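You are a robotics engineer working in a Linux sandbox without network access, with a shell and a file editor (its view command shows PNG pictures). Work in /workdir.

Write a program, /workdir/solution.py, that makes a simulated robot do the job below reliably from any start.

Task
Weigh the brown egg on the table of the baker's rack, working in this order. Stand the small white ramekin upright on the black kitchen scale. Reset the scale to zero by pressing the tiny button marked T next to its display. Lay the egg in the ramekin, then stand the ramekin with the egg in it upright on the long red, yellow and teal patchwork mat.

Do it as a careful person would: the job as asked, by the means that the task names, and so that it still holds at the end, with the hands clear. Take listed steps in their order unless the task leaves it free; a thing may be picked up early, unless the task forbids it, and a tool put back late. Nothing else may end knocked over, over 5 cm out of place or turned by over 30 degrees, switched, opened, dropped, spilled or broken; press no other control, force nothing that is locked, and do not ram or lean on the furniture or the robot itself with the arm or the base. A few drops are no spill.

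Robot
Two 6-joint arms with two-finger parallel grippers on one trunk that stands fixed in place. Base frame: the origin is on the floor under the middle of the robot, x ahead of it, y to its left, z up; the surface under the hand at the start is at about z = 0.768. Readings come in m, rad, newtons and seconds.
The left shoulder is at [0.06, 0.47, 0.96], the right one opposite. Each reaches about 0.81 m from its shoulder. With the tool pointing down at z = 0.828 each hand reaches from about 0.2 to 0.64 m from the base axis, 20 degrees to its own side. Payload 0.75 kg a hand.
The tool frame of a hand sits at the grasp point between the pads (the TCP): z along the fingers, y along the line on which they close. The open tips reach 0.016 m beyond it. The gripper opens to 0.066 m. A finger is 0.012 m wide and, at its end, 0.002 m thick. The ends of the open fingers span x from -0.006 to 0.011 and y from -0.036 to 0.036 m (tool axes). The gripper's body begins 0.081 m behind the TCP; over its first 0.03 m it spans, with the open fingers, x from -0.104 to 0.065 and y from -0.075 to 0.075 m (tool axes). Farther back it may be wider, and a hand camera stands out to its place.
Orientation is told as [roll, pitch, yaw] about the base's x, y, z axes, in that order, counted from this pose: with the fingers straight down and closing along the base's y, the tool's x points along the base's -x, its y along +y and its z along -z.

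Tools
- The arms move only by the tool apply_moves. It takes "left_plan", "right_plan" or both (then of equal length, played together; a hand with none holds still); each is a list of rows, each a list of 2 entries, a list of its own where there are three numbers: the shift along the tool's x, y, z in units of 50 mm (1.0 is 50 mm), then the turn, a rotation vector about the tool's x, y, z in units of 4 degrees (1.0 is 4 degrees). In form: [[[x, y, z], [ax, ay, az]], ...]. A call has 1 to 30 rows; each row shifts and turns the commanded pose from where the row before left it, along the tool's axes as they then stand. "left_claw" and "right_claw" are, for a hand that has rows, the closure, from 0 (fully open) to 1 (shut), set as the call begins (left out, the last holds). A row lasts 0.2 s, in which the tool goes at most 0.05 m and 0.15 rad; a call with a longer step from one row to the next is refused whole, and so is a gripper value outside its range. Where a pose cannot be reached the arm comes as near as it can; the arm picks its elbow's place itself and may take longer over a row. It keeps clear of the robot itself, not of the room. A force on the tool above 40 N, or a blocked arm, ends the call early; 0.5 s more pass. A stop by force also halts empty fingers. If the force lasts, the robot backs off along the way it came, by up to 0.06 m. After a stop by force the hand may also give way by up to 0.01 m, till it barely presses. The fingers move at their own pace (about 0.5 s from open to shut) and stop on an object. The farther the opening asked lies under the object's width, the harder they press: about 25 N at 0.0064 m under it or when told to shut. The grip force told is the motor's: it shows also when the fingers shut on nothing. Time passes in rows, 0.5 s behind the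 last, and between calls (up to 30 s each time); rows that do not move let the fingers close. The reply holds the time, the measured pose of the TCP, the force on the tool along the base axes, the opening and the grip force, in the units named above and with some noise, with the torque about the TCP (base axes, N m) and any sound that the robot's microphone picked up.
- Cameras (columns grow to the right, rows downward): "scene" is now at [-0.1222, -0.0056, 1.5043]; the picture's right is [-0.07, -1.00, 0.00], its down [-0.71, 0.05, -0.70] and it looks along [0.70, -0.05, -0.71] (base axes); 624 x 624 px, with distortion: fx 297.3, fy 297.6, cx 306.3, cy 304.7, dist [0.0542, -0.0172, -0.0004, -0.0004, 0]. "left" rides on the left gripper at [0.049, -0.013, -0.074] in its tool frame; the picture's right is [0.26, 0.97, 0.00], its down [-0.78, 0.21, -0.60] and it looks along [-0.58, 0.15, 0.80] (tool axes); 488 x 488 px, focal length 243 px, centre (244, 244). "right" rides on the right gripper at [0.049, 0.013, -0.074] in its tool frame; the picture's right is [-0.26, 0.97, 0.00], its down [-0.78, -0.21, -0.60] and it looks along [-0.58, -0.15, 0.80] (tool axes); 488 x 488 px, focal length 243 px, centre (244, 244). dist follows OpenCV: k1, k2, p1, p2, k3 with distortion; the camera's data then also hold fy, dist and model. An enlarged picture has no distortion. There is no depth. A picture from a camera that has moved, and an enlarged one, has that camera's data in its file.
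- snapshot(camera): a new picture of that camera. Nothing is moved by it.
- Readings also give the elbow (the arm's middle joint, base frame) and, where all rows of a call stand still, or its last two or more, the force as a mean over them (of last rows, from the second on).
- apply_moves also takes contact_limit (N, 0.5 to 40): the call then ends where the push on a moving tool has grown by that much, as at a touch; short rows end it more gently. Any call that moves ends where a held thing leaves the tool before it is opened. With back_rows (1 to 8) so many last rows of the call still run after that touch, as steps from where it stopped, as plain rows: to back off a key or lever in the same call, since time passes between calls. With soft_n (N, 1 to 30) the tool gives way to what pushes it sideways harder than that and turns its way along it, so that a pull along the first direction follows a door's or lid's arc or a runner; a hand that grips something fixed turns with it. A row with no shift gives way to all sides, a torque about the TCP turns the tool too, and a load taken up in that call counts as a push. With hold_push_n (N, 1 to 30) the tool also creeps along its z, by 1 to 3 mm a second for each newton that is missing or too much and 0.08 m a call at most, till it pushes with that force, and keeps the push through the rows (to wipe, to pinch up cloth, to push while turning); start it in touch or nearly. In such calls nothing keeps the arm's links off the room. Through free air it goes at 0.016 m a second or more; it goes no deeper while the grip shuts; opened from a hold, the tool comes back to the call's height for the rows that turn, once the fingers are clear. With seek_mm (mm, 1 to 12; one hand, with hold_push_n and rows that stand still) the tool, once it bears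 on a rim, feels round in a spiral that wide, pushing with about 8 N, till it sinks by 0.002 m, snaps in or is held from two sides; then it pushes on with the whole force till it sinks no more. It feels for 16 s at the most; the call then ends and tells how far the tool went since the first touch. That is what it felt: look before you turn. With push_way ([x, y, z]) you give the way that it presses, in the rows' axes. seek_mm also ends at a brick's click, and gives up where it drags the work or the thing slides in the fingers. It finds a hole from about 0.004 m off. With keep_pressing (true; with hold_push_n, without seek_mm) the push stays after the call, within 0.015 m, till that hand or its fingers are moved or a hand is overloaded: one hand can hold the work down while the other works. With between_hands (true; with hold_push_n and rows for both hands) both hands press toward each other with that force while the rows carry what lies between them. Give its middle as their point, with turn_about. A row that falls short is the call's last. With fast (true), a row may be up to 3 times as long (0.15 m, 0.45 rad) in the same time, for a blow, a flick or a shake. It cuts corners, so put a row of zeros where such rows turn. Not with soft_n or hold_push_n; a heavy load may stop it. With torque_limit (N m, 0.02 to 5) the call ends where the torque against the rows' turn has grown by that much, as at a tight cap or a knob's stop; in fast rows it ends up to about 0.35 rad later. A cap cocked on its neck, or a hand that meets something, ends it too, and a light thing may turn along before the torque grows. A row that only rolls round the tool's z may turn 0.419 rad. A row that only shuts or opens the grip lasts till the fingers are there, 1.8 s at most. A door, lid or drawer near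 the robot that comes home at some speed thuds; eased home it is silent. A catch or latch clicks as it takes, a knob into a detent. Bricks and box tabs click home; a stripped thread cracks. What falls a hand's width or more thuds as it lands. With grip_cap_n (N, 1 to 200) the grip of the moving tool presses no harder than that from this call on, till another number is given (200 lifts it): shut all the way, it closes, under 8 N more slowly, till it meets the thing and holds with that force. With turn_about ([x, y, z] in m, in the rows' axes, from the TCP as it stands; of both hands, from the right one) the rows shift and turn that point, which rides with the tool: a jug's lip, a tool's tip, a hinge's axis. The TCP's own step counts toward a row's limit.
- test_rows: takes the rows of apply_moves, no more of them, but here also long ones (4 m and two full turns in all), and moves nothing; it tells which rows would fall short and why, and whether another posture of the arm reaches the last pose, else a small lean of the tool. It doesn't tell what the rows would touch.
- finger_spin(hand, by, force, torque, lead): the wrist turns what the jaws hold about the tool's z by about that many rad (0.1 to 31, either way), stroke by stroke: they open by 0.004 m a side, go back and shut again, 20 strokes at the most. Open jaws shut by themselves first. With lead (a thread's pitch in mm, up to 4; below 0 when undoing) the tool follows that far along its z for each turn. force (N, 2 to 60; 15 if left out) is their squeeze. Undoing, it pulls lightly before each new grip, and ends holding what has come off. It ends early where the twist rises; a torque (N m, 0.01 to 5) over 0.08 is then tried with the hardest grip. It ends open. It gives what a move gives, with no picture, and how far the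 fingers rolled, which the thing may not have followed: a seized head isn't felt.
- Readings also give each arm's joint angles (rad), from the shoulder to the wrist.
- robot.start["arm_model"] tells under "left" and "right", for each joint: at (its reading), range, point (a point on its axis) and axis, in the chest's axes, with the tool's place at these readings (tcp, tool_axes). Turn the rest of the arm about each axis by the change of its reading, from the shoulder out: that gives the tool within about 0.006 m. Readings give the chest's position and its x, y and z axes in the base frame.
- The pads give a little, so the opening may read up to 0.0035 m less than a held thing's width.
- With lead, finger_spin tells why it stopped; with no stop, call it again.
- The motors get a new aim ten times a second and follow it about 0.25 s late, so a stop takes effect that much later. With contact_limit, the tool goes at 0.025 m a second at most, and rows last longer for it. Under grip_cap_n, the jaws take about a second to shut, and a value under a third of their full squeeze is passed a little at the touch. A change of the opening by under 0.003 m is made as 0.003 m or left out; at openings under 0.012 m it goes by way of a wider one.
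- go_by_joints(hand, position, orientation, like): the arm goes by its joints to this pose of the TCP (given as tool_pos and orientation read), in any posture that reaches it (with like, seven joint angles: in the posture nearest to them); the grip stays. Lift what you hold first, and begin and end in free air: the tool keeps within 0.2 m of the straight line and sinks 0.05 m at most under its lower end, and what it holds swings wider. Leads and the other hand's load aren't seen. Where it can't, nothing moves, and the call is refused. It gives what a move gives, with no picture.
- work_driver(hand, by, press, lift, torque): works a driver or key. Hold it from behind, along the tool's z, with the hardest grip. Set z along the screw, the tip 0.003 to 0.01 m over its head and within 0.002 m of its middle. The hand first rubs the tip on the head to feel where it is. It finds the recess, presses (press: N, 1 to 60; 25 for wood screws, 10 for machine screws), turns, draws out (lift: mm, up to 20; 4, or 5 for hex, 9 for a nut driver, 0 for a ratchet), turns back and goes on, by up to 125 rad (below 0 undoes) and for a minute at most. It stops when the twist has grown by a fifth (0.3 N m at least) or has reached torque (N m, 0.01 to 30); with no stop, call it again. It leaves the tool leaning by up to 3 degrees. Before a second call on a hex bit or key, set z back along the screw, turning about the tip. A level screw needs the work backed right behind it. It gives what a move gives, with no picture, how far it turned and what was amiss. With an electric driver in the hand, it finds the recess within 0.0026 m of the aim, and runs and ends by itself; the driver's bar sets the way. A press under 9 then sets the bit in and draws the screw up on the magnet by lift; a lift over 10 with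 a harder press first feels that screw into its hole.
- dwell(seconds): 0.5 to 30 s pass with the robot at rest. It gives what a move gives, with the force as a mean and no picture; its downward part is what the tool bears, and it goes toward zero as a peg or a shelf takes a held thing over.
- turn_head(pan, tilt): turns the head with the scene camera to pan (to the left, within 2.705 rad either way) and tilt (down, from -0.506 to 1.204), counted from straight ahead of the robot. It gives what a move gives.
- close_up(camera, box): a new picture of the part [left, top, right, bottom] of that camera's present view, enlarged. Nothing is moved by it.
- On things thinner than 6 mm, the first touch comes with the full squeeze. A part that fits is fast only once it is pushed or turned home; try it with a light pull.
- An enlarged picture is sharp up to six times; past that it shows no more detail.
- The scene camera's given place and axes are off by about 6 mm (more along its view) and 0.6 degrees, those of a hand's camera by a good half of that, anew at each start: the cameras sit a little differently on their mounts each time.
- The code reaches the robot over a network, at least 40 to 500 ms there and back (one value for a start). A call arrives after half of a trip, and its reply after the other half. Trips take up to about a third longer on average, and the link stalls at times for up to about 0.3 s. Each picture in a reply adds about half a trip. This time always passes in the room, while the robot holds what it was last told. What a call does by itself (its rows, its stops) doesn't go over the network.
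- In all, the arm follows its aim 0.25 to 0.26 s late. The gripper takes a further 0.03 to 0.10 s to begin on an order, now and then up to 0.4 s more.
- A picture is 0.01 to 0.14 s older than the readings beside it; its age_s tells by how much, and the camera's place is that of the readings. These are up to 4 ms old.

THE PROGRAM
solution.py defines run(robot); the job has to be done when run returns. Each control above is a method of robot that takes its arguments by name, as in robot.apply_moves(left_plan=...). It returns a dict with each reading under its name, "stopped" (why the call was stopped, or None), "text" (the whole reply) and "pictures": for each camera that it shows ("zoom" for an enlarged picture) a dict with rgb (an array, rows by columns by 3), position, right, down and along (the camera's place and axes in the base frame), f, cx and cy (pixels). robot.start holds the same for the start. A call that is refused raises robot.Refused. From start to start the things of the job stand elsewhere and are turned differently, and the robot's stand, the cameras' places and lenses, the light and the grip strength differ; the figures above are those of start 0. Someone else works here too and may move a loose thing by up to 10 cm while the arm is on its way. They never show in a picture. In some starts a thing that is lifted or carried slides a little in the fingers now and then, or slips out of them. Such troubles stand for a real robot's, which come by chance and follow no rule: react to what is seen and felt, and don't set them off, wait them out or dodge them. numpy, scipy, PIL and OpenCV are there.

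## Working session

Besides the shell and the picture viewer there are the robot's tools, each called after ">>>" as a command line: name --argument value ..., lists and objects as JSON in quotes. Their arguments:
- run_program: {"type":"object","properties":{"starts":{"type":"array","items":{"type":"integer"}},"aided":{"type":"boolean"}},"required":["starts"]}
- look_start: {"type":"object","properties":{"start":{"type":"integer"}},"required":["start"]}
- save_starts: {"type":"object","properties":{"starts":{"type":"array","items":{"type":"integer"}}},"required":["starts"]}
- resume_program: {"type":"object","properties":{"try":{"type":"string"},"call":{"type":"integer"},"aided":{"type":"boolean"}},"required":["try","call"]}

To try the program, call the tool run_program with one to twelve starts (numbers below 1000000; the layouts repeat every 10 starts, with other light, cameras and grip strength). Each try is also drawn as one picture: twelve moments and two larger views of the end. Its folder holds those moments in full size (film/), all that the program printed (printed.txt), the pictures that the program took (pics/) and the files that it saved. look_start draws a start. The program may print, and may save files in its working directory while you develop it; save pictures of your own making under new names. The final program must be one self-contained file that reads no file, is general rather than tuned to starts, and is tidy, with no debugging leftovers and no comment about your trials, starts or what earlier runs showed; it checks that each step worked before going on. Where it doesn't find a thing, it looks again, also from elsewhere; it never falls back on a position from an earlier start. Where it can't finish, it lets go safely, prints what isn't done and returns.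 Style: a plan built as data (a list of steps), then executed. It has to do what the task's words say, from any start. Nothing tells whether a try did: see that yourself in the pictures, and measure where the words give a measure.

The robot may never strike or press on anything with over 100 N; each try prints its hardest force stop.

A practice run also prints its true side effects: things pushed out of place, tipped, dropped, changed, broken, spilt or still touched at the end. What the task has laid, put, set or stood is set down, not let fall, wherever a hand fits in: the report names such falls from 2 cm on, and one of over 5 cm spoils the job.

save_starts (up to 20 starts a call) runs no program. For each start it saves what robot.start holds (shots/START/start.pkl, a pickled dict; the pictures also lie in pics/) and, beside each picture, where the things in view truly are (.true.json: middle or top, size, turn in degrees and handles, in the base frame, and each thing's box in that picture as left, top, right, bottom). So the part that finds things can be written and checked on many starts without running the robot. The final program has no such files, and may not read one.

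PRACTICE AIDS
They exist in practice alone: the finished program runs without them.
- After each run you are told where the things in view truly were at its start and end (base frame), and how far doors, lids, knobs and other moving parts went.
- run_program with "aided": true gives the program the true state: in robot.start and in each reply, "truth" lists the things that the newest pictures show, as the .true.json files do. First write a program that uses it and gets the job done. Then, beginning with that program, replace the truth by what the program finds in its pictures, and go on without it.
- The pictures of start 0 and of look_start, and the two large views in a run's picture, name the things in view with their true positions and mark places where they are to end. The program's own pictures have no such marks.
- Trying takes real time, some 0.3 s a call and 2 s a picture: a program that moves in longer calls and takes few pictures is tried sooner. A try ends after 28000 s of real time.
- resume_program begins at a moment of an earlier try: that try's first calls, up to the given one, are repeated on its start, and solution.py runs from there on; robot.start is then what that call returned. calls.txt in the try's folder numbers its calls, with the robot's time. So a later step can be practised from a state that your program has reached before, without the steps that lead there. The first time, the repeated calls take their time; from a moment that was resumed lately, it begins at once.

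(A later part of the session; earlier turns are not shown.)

View /tmp/m.png

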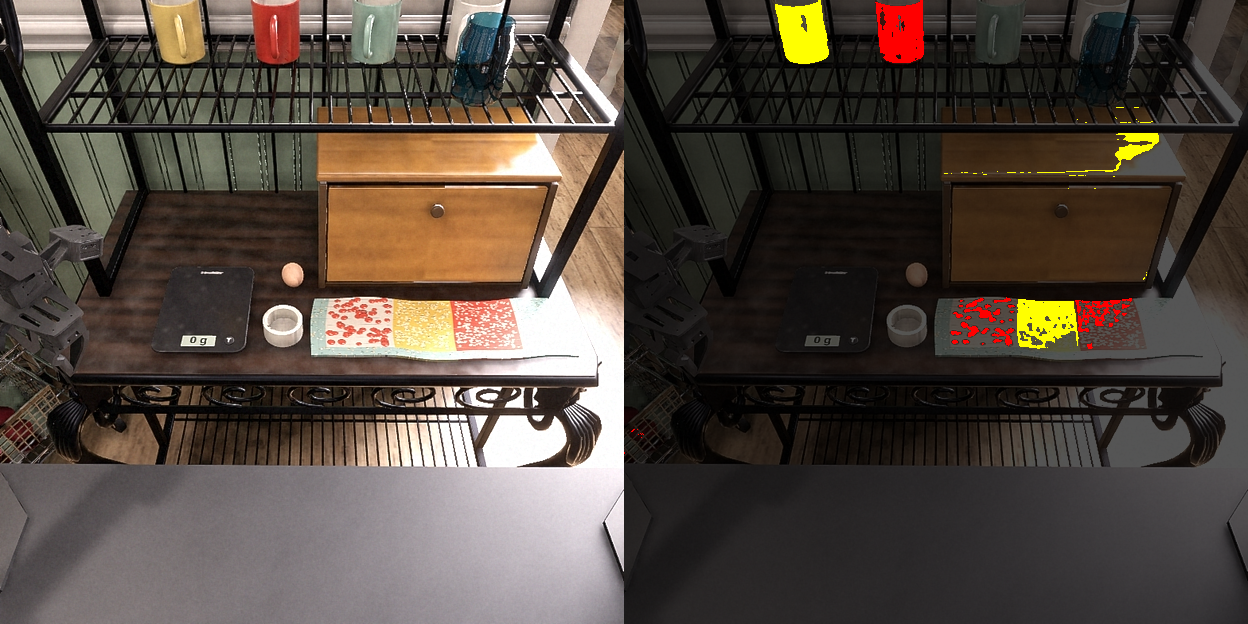

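```bash
cd /workdir; wc -l src/*; cat src/1_head.py; cat src/2_vision.py
```

```text
  153 src/1_head.py
  490 src/2_vision.py
  161 src/3_arm.py
  327 src/4_scene.py
  362 src/5_job.py
   43 src/6_plan.py
 1536 total
"""Weigh an egg: ramekin on the scale, tare, egg in the ramekin, ramekin on the mat.

The head camera surveys the table and checks each step. The left hand does the work and
steers by its own camera. Lengths are in metres and angles in radians, in the base frame.
"""
from functools import lru_cache
from itertools import dropwhile, product
from typing import Callable, NamedTuple

import cv2
import numpy as np
from scipy.ndimage import map_coordinates
from scipy.spatial.transform import Rotation

X, Y, Z = np.eye(3)
DEG = np.pi / 180

# The table, and the sizes of the things on it.
TABLE_Z = 0.77
RAMEKIN_R, RAMEKIN_INNER_R, RAMEKIN_H, RAMEKIN_FLOOR = 0.036, 0.028, 0.035, 0.008
EGG_A, EGG_B, EGG_TAPER = 0.028, 0.0212, 0.10
NEST = (RAMEKIN_FLOOR + 0.024) * Z
MAT_HALF, MAT_H = np.array([0.238, 0.069]), 0.005
BREAD_BOX_SIZE = np.array([0.31, 0.43, 0.23])
SHELF_Z = 1.11

# The scale, counted from the middle of its display, with x toward the pan.
SCALE_H, SCALE_HALF, SCALE_MIDDLE = 0.018, np.array([0.11, 0.085]), 0.0865 * X
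DISPLAY_HALF = np.array([0.0122, 0.030])
PAN, PAN_HALF = 0.1045 * X, 0.07
BUTTON = np.array([0.0, -0.055, 0.003])

# The gripper, in the tool's axes.
OPEN = 0.066
FULL_SQUEEZE = 200
TIP = np.array([0.002, 0.0, 0.016])


class Trouble(Exception):
    """An attempt went wrong; the step may be tried again after a new look."""


# ---------------------------------------------------------------------------- geometry

def turn(vector):
    return cv2.Rodrigues(np.asarray(vector, float))[0]


def turn_vector(matrix):
    return Rotation.from_matrix(matrix).as_rotvec()


def length(vector):
    return np.linalg.norm(vector, axis=-1)


def unit(vector):
    return vector / np.maximum(length(vector), 1e-9)[..., None]


def flat(vector):
    return vector * [1, 1, 0]


def heading(vector):
    return np.arctan2(vector[1], vector[0])


def wrap(angle, period=2 * np.pi):
    return (angle + period / 2) % period - period / 2


def grid(*axes):
    return np.stack(np.meshgrid(*axes, indexing="ij"), -1).reshape(-1, len(axes))


def circle(radius, z=0.0, count=72):
    angles = np.linspace(0, 2 * np.pi, count, endpoint=False)
    return np.c_[radius * np.cos(angles), radius * np.sin(angles), np.full(count, z)]


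def rectangle(half):
    return np.array([[1, 1, 0], [-1, 1, 0], [-1, -1, 0], [1, -1, 0]]) * np.r_[half, 0]


def box_distance(points, low, high):
    """Signed distance of points from a box whose sides follow the axes."""
    excess = np.maximum(low - points, points - high)
    return length(np.maximum(excess, 0)) + np.minimum(excess.max(-1), 0)


def pointing(azimuth, tilt):
    """Tool axes for fingers that lean from straight down toward an azimuth."""
    return turn(azimuth * Z) @ turn(-tilt * Y) @ np.diag([-1.0, 1.0, -1.0])


class Pose(NamedTuple):
    p: np.ndarray
    R: np.ndarray = np.eye(3)

    def __call__(self, points):
        return points @ self.R.T + self.p

    def __matmul__(self, other):
        return Pose(self(other.p), self.R @ other.R)

    def local(self, points):
        return (points - self.p) @ self.R

    def inverse(self):
        return Pose(-self.p @ self.R, self.R.T)

    def shifted(self, shift):
        return Pose(self.p + shift, self.R)

    def nudged(self, change):
        return Pose(self.p + change[:3], turn(change[3:]) @ self.R)

    def toward(self, other, share):
        return self.nudged(share * np.r_[other.p - self.p, turn_vector(other.R @ self.R.T)])

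    @property
    def yaw(self):
        return heading(self.R[:, 0])

    @property
    def lean(self):
        return np.arccos(np.clip(self.R[2, 2], -1, 1))


def between(start, goal, shift, angle):
    """Evenly spaced poses after start, up to and with goal."""
    turned = length(turn_vector(start.R.T @ goal.R))
    count = int(np.ceil(max(length(goal.p - start.p) / shift, turned / angle, 1)))
    return [start.toward(goal, (i + 1) / count) for i in range(count)]


def robust_fit(misses, start, information, outlier):
    """Gauss-Newton fit that discounts misses beyond outlier and leans toward zero.

    Returns the values and their information matrix.
    """
    values = np.array(start, float)
    for _ in range(3):
        miss = misses(values)
        slopes = np.stack([(misses(values + 1e-5 * step) - miss) / 1e-5
                           for step in np.eye(len(values))], 1)
        weighted = slopes.T / (1 + (miss / outlier) ** 2)
        known = weighted @ slopes + information
        values -= np.linalg.solve(known, weighted @ miss + information @ values)
    return values, known


# ---------------------------------------------------------------------------- seeing

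class View:
    """A picture, the pose of its camera, and the part of it that the fingers leave free."""

    def __init__(self, picture, gains, camera=None):
        self.camera = camera or self.told_pose(picture)
        self.f, self.centre = picture["f"], np.array([picture["cx"], picture["cy"]])
        balanced = np.minimum(picture["rgb"] * gains, 255 * gains.min())
        self.rgb = cv2.GaussianBlur(balanced.astype(np.float32), (0, 0), 0.8)
        self.free = np.zeros(self.rgb.shape[:2], np.uint8)
        self.free[3:-3, 3:-3] = 1

    @staticmethod
    def told_pose(picture):
        axes = np.array([picture["right"], picture["down"], picture["along"]], float).T
        return Pose(np.array(picture["position"], float), Rotation.from_matrix(axes).as_matrix())

    def pixels(self, points, camera=None):
        local = (camera or self.camera).local(points)
        return self.centre + self.f * local[..., :2] / np.maximum(local[..., 2:], 0.005)

    def depth(self, points):
        return self.camera.local(points)[..., 2]

    def hits(self, pixels, origin, normal):
        """Where the rays through the pixels meet a plane."""
        rays = np.c_[(pixels - self.centre) / self.f, np.ones(len(pixels))] @ self.camera.R.T
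        return self.camera.p + rays * ((origin - self.camera.p) @ normal / (rays @ normal))[:, None]

    def colours(self, pixels):
        where = [pixels[..., 1] - 0.5, pixels[..., 0] - 0.5]
        return np.stack([map_coordinates(self.rgb[..., c], where, order=1, mode="nearest")
                         for c in range(3)], -1)

    def shows(self, pixels):
        return map_coordinates(self.free, [pixels[..., 1] - 0.5, pixels[..., 0] - 0.5], order=0) > 0

    def cover(self, points):
        hull = cv2.convexHull(self.pixels(points).astype(np.int32))
        cv2.fillConvexPoly(self.free, hull, 0)
        cv2.polylines(self.free, [hull], True, 0, 9)


def tones(rgb):
    """Brightness, and redness and blueness as logarithms of their ratio to green."""
    red, green, blue = np.moveaxis(np.log(rgb + 4), -1, 0)
    return rgb.mean(-1), red - green, blue - green


def white_balance(picture):
    """The gains that make the commonest near-grey, that of the robot's platform, neutral."""
    bright, red, blue = tones(cv2.blur(np.asarray(picture["rgb"], np.float32), (5, 5)))
    tints, grey = np.stack([red, blue], -1)[(bright > 40) & (bright < 220)], np.zeros(2)
    for width in (0.2, 0.1, 0.05):
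        near = tints[length(tints - grey) < width]
        grey = np.median(near, 0) if len(near) else grey
    return np.exp([-grey[0], 0, -grey[1]])


def tinted(darkest, redness, blueness, glare=np.inf):
    """A test for the colours within these bounds. Brighter than glare, the red is clipped."""
    def test(rgb):
        bright, red, blue = tones(rgb)
        return ((bright > darkest) & ((red > redness[0]) | (bright > glare)) & (red < redness[1])
                & (blue > blueness[0]) & (blue < blueness[1]))
    return test


EGG_BROWN = tinted(40, (0.08, 0.50), (-0.48, -0.08), glare=200)
CHINA_WHITE = tinted(55, (-0.05, 0.14), (-0.23, 0.04))
DISPLAY_GREEN = tinted(70, (-0.14, 0.03), (-0.18, 0.03))
ANY_LIGHT = tinted(70, (-2, 2), (-2, 2))
MAT_YELLOW = tinted(90, (0.0, 0.24), (-1.5, -0.36))
MAT_RED = tinted(70, (0.42, 2.0), (-0.35, 0.1))
PINE = tinted(35, (0.26, 0.60), (-1.2, -0.45))


def contrast(inner, outer):
    """How clearly a colour stands out from a darker or differently tinted one, from 0 to 1."""
    (bright, red, blue), (bright_out, red_out, blue_out) = tones(inner), tones(outer)
    lighter = np.maximum(np.log((bright + 4) / (bright_out + 4)), 0)
    return np.minimum(length(np.stack([lighter / 0.5, (red - red_out) / 0.14,
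                                       (blue - blue_out) / 0.14], -1)), 1)


def find_edges(view, pixels, normals, reach, accepts):
    """Look along each normal for the strongest step from a light, accepted colour to another.

    Returns the places, and for each whether there is such a step.
    """
    offsets = np.arange(-reach - 2.5, reach + 2.6, 0.5)
    line = pixels[:, None] + normals[:, None] * offsets[:, None]
    rgb = view.colours(line)
    even = 20 * np.sqrt(rgb + 10)
    step = even[:, 3:-7] - even[:, 7:-3]
    strength = length(np.stack([np.maximum(step.mean(-1), 0), 1.5 * (step[..., 0] - step[..., 1]),
                                1.5 * (step[..., 2] - step[..., 1])], -1))
    peaks = np.zeros(strength.shape, bool)
    peaks[:, 1:-1] = (strength[:, 1:-1] >= strength[:, :-2]) & (strength[:, 1:-1] > strength[:, 2:])
    usable = peaks & accepts(rgb[:, :-10]) & view.shows(line[:, 5:-5])
    usable &= strength > 7
    nearness = 1 - 0.5 * (offsets[5:-5] / reach) ** 2
    best = np.clip((usable * np.sqrt(strength) * nearness).argmax(1), 1, strength.shape[1] - 2)
    rows = np.arange(len(pixels))
    before, peak, after = (strength[rows, best + i] for i in (-1, 0, 1))
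    fine = np.clip(0.25 * (before - after) / np.minimum(before - 2 * peak + after, -1e-6), -0.25, 0.25)
    return pixels + normals * (offsets[best + 5] + fine)[:, None], usable[rows, best]


class Edges(NamedTuple):
    """Points of a model's outline, and the edges of a picture that were matched to them."""
    points: np.ndarray
    pixels: np.ndarray
    normals: np.ndarray

    def misses(self, view, pose, camera=None):
        return np.sum((view.pixels(pose(self.points), camera) - self.pixels) * self.normals, 1)


class Sighting(NamedTuple):
    pose: Pose
    visible: float
    support: float


class Thing:
    """A thing with a convex outline and a colour; pose is None until it has been seen."""
    name = ""
    hull = holes = colour = middle = None
    rests_at = TABLE_Z
    yaws = (0.0,)
    yaw_spread = 0.05
    band = 0.004
    blur = 1.2
    shade = 1

    def __init__(self):
        self.pose = None

    def lies_level(self, pose):
        return True

    def lit_or_shaded(self, rgb):
        return type(self).colour(rgb) | type(self).colour(self.shade * rgb)

    def outline(self, view, pose):
        """Points along the outline in the thing's own axes, and their normals in the picture."""
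        points, normals = [], []
        for cloud, sign, count in [(self.hull, 1, 64)] + [(hole, -1, 32) for hole in self.holes or ()]:
            pixels = view.pixels(pose(cloud))
            order = cv2.convexHull(pixels.astype(np.float32), returnPoints=False)[:, 0]
            sides = pixels[np.roll(order, -1)] - pixels[order]
            run = np.r_[0, np.cumsum(length(sides))]
            at = (np.arange(count) + 0.5) / count * run[-1]
            i = np.clip(np.searchsorted(run, at) - 1, 0, len(order) - 1)
            share = ((at - run[i]) / np.maximum(length(sides[i]), 1e-9))[:, None]
            points.append(cloud[order[i]] * (1 - share) + cloud[np.roll(order, -1)[i]] * share)
            normals.append(sign * unit(sides[i][:, ::-1] * [1, -1]))
        return np.vstack(points), np.vstack(normals)

    @staticmethod
    def unhidden(view, points, others):
        sight = points[:, None] + unit(view.camera.p - points)[:, None] * np.arange(0.002, 0.09, 0.003)[:, None]
        clear = view.shows(view.pixels(points)) & (view.depth(points) > 0.02)
        for other in others:
            clear &= other.distance(sight).min(1) > 0.0005
        return clear

    def edges(self, view, pose, reach, others=()):
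        """The matched edges, the share of the outline that is in view, and how many points that is."""
        points, normals = self.outline(view, pose)
        clear = self.unhidden(view, pose(points), others)
        pixels, found = find_edges(view, view.pixels(pose(points)), normals, reach, self.lit_or_shaded)
        keep = clear & found
        return Edges(points[keep], pixels[keep], normals[keep]), clear.mean(), clear.sum()

    def refine(self, view, pose, spread, others=()):
        """Fit the outline to the picture, within about spread (three shifts, three turns)."""
        first = max(1.5 * self.band * view.f / view.depth(pose.p), 4)
        change = np.zeros(6)
        for reach in np.geomspace(first, 2.5, 5):
            edges, _, _ = self.edges(view, pose.nudged(change), reach, others)
            if len(edges.points) < 10:
                return Sighting(pose, 0, 0)
            change, _ = robust_fit(lambda values: edges.misses(view, pose.nudged(values)), change,
                                   np.diag(1 / np.square(spread)), max(reach / 3, self.blur))
        return self.judge(view, pose.nudged(change), others)

    def judge(self, view, pose, others=()):
        edges, visible, count = self.edges(view, pose, 2 * self.blur + 1, others)
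        agreement = np.exp(-0.5 * (edges.misses(view, pose) / self.blur) ** 2).sum()
        return Sighting(pose, visible, agreement / max(count, 1))

    def likeness(self, view, model, places):
        """For each place, how well the picture there matches the outline that the model pose has."""
        points, normals = self.outline(view, model)
        anchor = model(self.middle)
        shape = (view.pixels(model(points)) - view.pixels(anchor))[::2] * view.depth(anchor)
        across = normals[::2] * self.band * view.f
        anchors = places + (anchor - model.p)
        centres, depths = view.pixels(anchors)[:, None], view.depth(anchors)[:, None, None]
        inner, outer = centres + (shape - across) / depths, centres + (shape + across) / depths
        shown = view.shows(inner) & view.shows(outer)
        inside = view.colours(inner)
        fits = shown * type(self).colour(inside) * contrast(inside, view.colours(outer))
        return fits.sum(1) / np.maximum(shown.sum(1) + 3, 16)

    def spot(self, view, models, places, spread, others=()):
        """The best sighting of the thing at any of the places, turned like one of the models."""
        places = places[view.depth(places) > 0.04]
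        if not len(places) or view.depth(models[0].p) < 0.04:
            return None
        scores = np.array([self.likeness(view, model, places) for model in models])
        sightings = []
        while len(sightings) < 6 and scores.max() > 0.4:
            m, i = np.unravel_index(scores.argmax(), scores.shape)
            scores[:, length(places - places[i]) < 0.02] = 0
            sighting = self.best_turn(view, Pose(places[i], models[m].R), spread, others)
            sightings.append(sighting)
            if self.credible(view, sighting, others) and sighting.support > 0.75:
                break
        return self.surest([s for s in sightings if self.credible(view, s, others)])

    @staticmethod
    def surest(sightings):
        return max(sightings, key=lambda s: s.support * min(s.visible, 0.8), default=None)

    def best_turn(self, view, pose, spread, others):
        return self.refine(view, pose, spread, others)

    def credible(self, view, sighting, others):
        return sighting.visible > 0.3 and sighting.support > 0.55

    def search(self, view, area, others=()):
        """Look for the thing anywhere in an area (a grid of x and y), resting at its height."""
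        places = np.c_[area, np.full(len(area), self.rests_at)]
        near = view.pixels(places + self.middle)
        colour = cv2.dilate(type(self).colour(view.rgb).astype(np.uint8), np.ones((15, 15)))
        places = places[map_coordinates(colour * view.free, near[:, ::-1].T, order=0) > 0]
        middle = np.r_[area.mean(0), self.rests_at]
        return self.spot(view, [Pose(middle, turn(yaw * Z)) for yaw in self.yaws], places,
                         [0.02, 0.02, 0.015, 0.001, 0.001, 1.0], others)

    def track(self, view, reach, spread, others=()):
        """Look for the thing within reach of where it is thought to be."""
        if view.depth(self.pose.p) < 0.04:
            return None
        sighting = self.best_turn(view, self.pose, spread, others)
        if self.credible(view, sighting, others) and sighting.support > 0.8:
            return sighting
        across = np.arange(-reach, reach + 1e-6, 0.003)
        along = unit(self.pose.p - view.camera.p)
        side = unit(np.cross(along, view.camera.R[:, 1]))
        steps = grid(across, across, [-reach / 2, 0, reach / 2])
        places = self.pose.p + steps @ [side, np.cross(along, side), along]
        sightings = [sighting, self.spot(view, [self.pose], places, spread, others)]
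        return self.surest([s for s in sightings if s and self.credible(view, s, others)])

    def has_colour(self, view, points, share, others):
        """Whether this share of the points in view has the thing's colour, and not all in shade."""
        rgb = view.colours(view.pixels(points[self.unhidden(view, points, others)]))
        return (self.lit_or_shaded(rgb).sum() > share * len(rgb)
                and type(self).colour(rgb).sum() > share / 2 * len(rgb))


class Ramekin(Thing):
    """Its origin is the middle of its base."""
    name = "ramekin"
    hull = np.vstack([circle(RAMEKIN_R, 0.0), circle(RAMEKIN_R, RAMEKIN_H - 0.001)])
    holes = [circle(RAMEKIN_INNER_R, RAMEKIN_H)]
    rim = circle((RAMEKIN_R + RAMEKIN_INNER_R) / 2, RAMEKIN_H)
    colour = CHINA_WHITE
    shade = 2
    middle = RAMEKIN_H / 2 * Z
    yaw_spread = 0.001

    @property
    def yaws(self):
        """Being round, it keeps the heading that it had, and so does an egg in it."""
        return [self.pose.yaw if self.pose else 0.0]

    def lies_level(self, pose):
        return pose.lean < 8 * DEG

    def distance(self, points):
        local = self.pose.local(points)
        section = np.stack([length(local[..., :2]), local[..., 2]], -1)
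        return np.minimum(box_distance(section, [RAMEKIN_INNER_R, 0], [RAMEKIN_R, RAMEKIN_H]),
                          box_distance(section, [-1, 0], [RAMEKIN_R, RAMEKIN_FLOOR]))

    def refine(self, view, pose, spread, others=()):
        return super().refine(view, pose, np.r_[spread[:5], 1e-4], others)

    def best_turn(self, view, pose, spread, others):
        """It may lean, as with one side on the scale, if that fits clearly better."""
        first = self.refine(view, pose, spread, others)
        if first.support > 0.8 or first.visible < 0.5:
            return first
        leaning = self.refine(view, first.pose, np.r_[spread[:3], 0.3, 0.3], others)
        return leaning if leaning.support > first.support + 0.15 and leaning.pose.lean < 35 * DEG else first

    def credible(self, view, sighting, others):
        return (sighting.visible > 0.25 and sighting.support > 0.45
                and self.has_colour(view, sighting.pose(self.rim), 0.6, others))

    def looks_filled(self, view):
        """Whether something clearly redder than the near wall stands in its mouth."""
        crown = np.vstack([circle(radius, NEST[2] + 0.01) for radius in (0.006, 0.011, 0.016)])
        wall = circle(RAMEKIN_R, RAMEKIN_H / 2)
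        wall = wall[np.argsort(length(self.pose(wall) - view.camera.p))[:20]]
        crown, wall = (tones(view.colours(view.pixels(self.pose(points))))[1] for points in (crown, wall))
        return np.percentile(crown, 75) - np.median(wall) > 0.065


class Egg(Thing):
    """Its origin is its middle, and its x points to the pointed end."""
    name = "egg"
    hull = np.vstack([circle(EGG_B * np.sqrt(1 - t * t) * (1 - EGG_TAPER * t), EGG_A * t, 32)[:, [2, 0, 1]]
                      for t in np.cos(np.linspace(0, np.pi, 29))])
    colour = EGG_BROWN
    shade = 3
    middle = np.zeros(3)
    rests_at = TABLE_Z + EGG_B
    yaws = np.arange(0, 180, 45) * DEG
    yaw_spread = 0.2

    def lies_level(self, pose):
        return False

    def distance(self, points):
        local = self.pose.local(points)
        girth = EGG_B * (1 - EGG_TAPER * np.clip(local[..., :1] / EGG_A, -1, 1))
        radii = EGG_A * X + girth * (Y + Z)
        size = length(local / radii)
        return size * (size - 1) / np.maximum(length(local / radii ** 2), 1e-9)

    def best_turn(self, view, pose, spread, others):
        """The more the heading is in doubt, the more ways are tried: both ends, then crosswise."""
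        yaws = (0, np.pi, np.pi / 2, -np.pi / 2)[:4 if spread[5] > 0.5 else 2 if spread[5] > 0.16 else 1]
        tries = [self.refine(view, Pose(pose.p, pose.R @ turn(yaw * Z)), spread, others) for yaw in yaws]
        return max(tries, key=lambda sighting: sighting.support)

    def credible(self, view, sighting, others):
        crown = sighting.pose.p + 0.6 * self.hull[::7] + 0.006 * Z
        return (super().credible(view, sighting, others) and self.has_colour(view, crown, 0.8, others)
                and self.stands_out(view, sighting.pose, others))

    def stands_out(self, view, pose, others):
        """Whether most of the outline parts clearly different colours, unlike the grain of brown wood."""
        points, normals = self.outline(view, pose)
        pixels, across = view.pixels(pose(points)), normals * self.band * view.f / view.depth(pose.p)
        steps = contrast(view.colours(pixels - across), view.colours(pixels + across))
        return np.median(steps[self.unhidden(view, pose(points), others)]) > 0.7


class Scale(Thing):
    """It is known by its display, whose middle is its origin."""
    name = "scale"
    hull = rectangle(DISPLAY_HALF)
    colour = DISPLAY_GREEN
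    middle = np.zeros(3)
    rests_at = TABLE_Z + SCALE_H
    yaws = np.arange(-90, 90, 15) * DEG
    band = 0.003

    def distance(self, points):
        return box_distance(self.pose.local(points) - SCALE_MIDDLE,
                            np.r_[-SCALE_HALF, -SCALE_H], np.r_[SCALE_HALF, 0])

    def margin(self, points):
        """How far the points lie inside the scale's rim."""
        return -box_distance((self.pose.local(points) - SCALE_MIDDLE)[..., :2], -SCALE_HALF, SCALE_HALF)

    def button_mark(self, view, pose):
        """How much lighter the letter on the button is than the glass round it."""
        spot = np.c_[grid(*[np.linspace(-0.005, 0.005, 11)] * 2), np.zeros(121)]
        letter, glass = (view.colours(view.pixels(pose(BUTTON + points))).mean(-1)
                         for points in (spot, circle(0.014)))
        return np.percentile(letter, 92) / (np.percentile(glass, 80) + 4)

    def best_turn(self, view, pose, spread, others):
        """Where the heading is open, the button tells which way round the scale stands."""
        sighting = self.refine(view, pose, spread, others)
        if spread[5] < 0.5:
            return sighting
        ways = [sighting.pose, sighting.pose.nudged(np.pi * np.r_[0, 0, 0, Z])]
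        pose = max(ways, key=lambda way: self.button_mark(view, way))
        return Sighting(pose, sighting.visible, sighting.support * (self.button_mark(view, pose) > 1.4))

    @staticmethod
    def glyphs(view, pose):
        """The characters on the display from left to right, as masks; None if it is hidden."""
        rows, columns = np.arange(0.0105, -0.0105, -0.0003), np.arange(0.028, -0.028, -0.0003)
        pixels = view.pixels(pose(np.c_[grid(rows, columns), np.zeros(len(rows) * len(columns))]))
        face = view.colours(pixels).mean(-1).reshape(len(rows), -1)
        paper, ink = np.percentile(face, [70, 2])
        dark = face < (paper + ink) / 2
        if not view.shows(pixels).all() or ink > 0.7 * paper or dark.mean() > 0.4:
            return None
        count, labels, stats, _ = cv2.connectedComponentsWithStats(dark.astype(np.uint8))
        marks = sorted((stats[i].tolist(), i) for i in range(1, count) if stats[i, cv2.CC_STAT_AREA] > 40)
        return [labels[top:top + height, left:left + width] == i for (left, top, width, height, _), i in marks]

    def reads_zero(self, view, pose):
        """Whether the display shows a lone 0 before the unit; None if it can't be read."""
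        glyphs = self.glyphs(view, pose)
        if glyphs is None or len(glyphs) < 2:
            return None
        height, width = glyphs[0].shape
        if len(glyphs) > 2 or not 1.15 * width < height:
            return False
        waist = glyphs[0][height * 3 // 10:height * 7 // 10]
        return bool(not waist[:, width // 2].any() and waist[:, :width // 2].any(1).all()
                    and waist[:, width // 2:].any(1).all())


class Mat(Thing):
    """Its origin is the middle of its top, and its x points from the red patch to the yellow one."""
    name = "mat"
    hull = rectangle(MAT_HALF)
    colour = ANY_LIGHT
    rests_at = TABLE_Z + MAT_H
    band = 0.016
    blur = 2.5

    def find(self, view, others=()):
        patches = []
        for colour in (MAT_YELLOW, MAT_RED):
            share = cv2.blur(colour(view.rgb).astype(np.float32), (9, 9))
            blobs = [view.hits(blob, self.rests_at * Z, Z) for blob in blobs_of(share > 0.5, 150)]
            patches.append([blob.mean(0) for blob in blobs if 0.02 < blob.std(0).max() < 0.05])
        sightings = []
        for yellow, red in product(*patches):
            if 0.08 < length(yellow - red) < 0.15:
                guess = Pose(0.78 * yellow + 0.22 * red, turn(heading(yellow - red) * Z))
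                sightings.append(self.refine(view, guess, [0.03, 0.03, 1e-4, 1e-4, 1e-4, 0.2], others))
        return max((s for s in sightings if s.support > 0.45), key=lambda s: s.support, default=None)

    def margin(self, points):
        """How far a ramekin standing at the points is from overhanging the mat."""
        return -box_distance(self.pose.local(points)[..., :2], -MAT_HALF, MAT_HALF) - RAMEKIN_R


class Rack:
    """The bread box, the shelf above it and the posts, counted from the box's near left corner."""
    name = "bread box"
    parts = [([0, -BREAD_BOX_SIZE[1], 0], [BREAD_BOX_SIZE[0], 0, BREAD_BOX_SIZE[2]]),
             ([0, -0.47, SHELF_Z - TABLE_Z], [0.40, 0.45, 1.0]),
             ([-0.03, 0.41, 0], [0.40, 0.45, 1.0]),
             ([0.33, -0.47, 0], [0.40, 0.45, 1.0])]
    table = ([-0.22, -0.50], [0.33, 0.41])

    def __init__(self):
        self.pose = None

    def find(self, view):
        """The lower edge of the box's door gives its front, and the pine's left end its side."""
        pine = cv2.morphologyEx(PINE(view.rgb).astype(np.uint8), cv2.MORPH_OPEN, np.ones((3, 3)))
        blobs = blobs_of(cv2.morphologyEx(pine, cv2.MORPH_CLOSE, np.ones((7, 7))), 3000)
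        if not blobs:
            return None
        blob = max(blobs, key=len)
        columns = np.unique(blob[:, 0])
        columns = columns[len(columns) // 8:len(columns) * 6 // 10]
        lowest = np.array([[u, blob[blob[:, 0] == u, 1].max()] for u in columns])
        sill = view.hits(lowest, (TABLE_Z + 0.015) * Z, Z)[:, :2].astype(np.float32)
        dx, dy, x, y = cv2.fitLine(sill, cv2.DIST_L1, 0, 1e-3, 1e-3)[:, 0]
        front = Pose(np.array([x, y, TABLE_Z]), turn(wrap(np.arctan2(dy, dx) + np.pi / 2, np.pi) * Z))
        face = front.local(view.hits(blob, front.p, front.R[:, 0]))
        left, right = np.percentile(face[face[:, 2] < BREAD_BOX_SIZE[2], 1], [99.7, 0.3])
        if not 0.25 < left - right < 0.55:
            return None
        return Sighting(Pose(front(np.array([-0.008, left + 0.004, 0])), front.R), 1, 1)

    def distance(self, points):
        local = self.pose.local(points)
        return np.min([box_distance(local, np.array(low), np.array(high)) for low, high in self.parts], 0)

    def table_margin(self, points):
        return -box_distance(self.pose.local(points)[..., :2], *np.array(self.table))


def blobs_of(mask, least):
    """The pixels of each connected part of a mask that has at least so many."""
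    count, labels, stats, _ = cv2.connectedComponentsWithStats(mask.astype(np.uint8))
    return [np.argwhere(labels == i)[:, ::-1] + 0.5 for i in range(1, count)
            if stats[i, cv2.CC_STAT_AREA] >= least]
```

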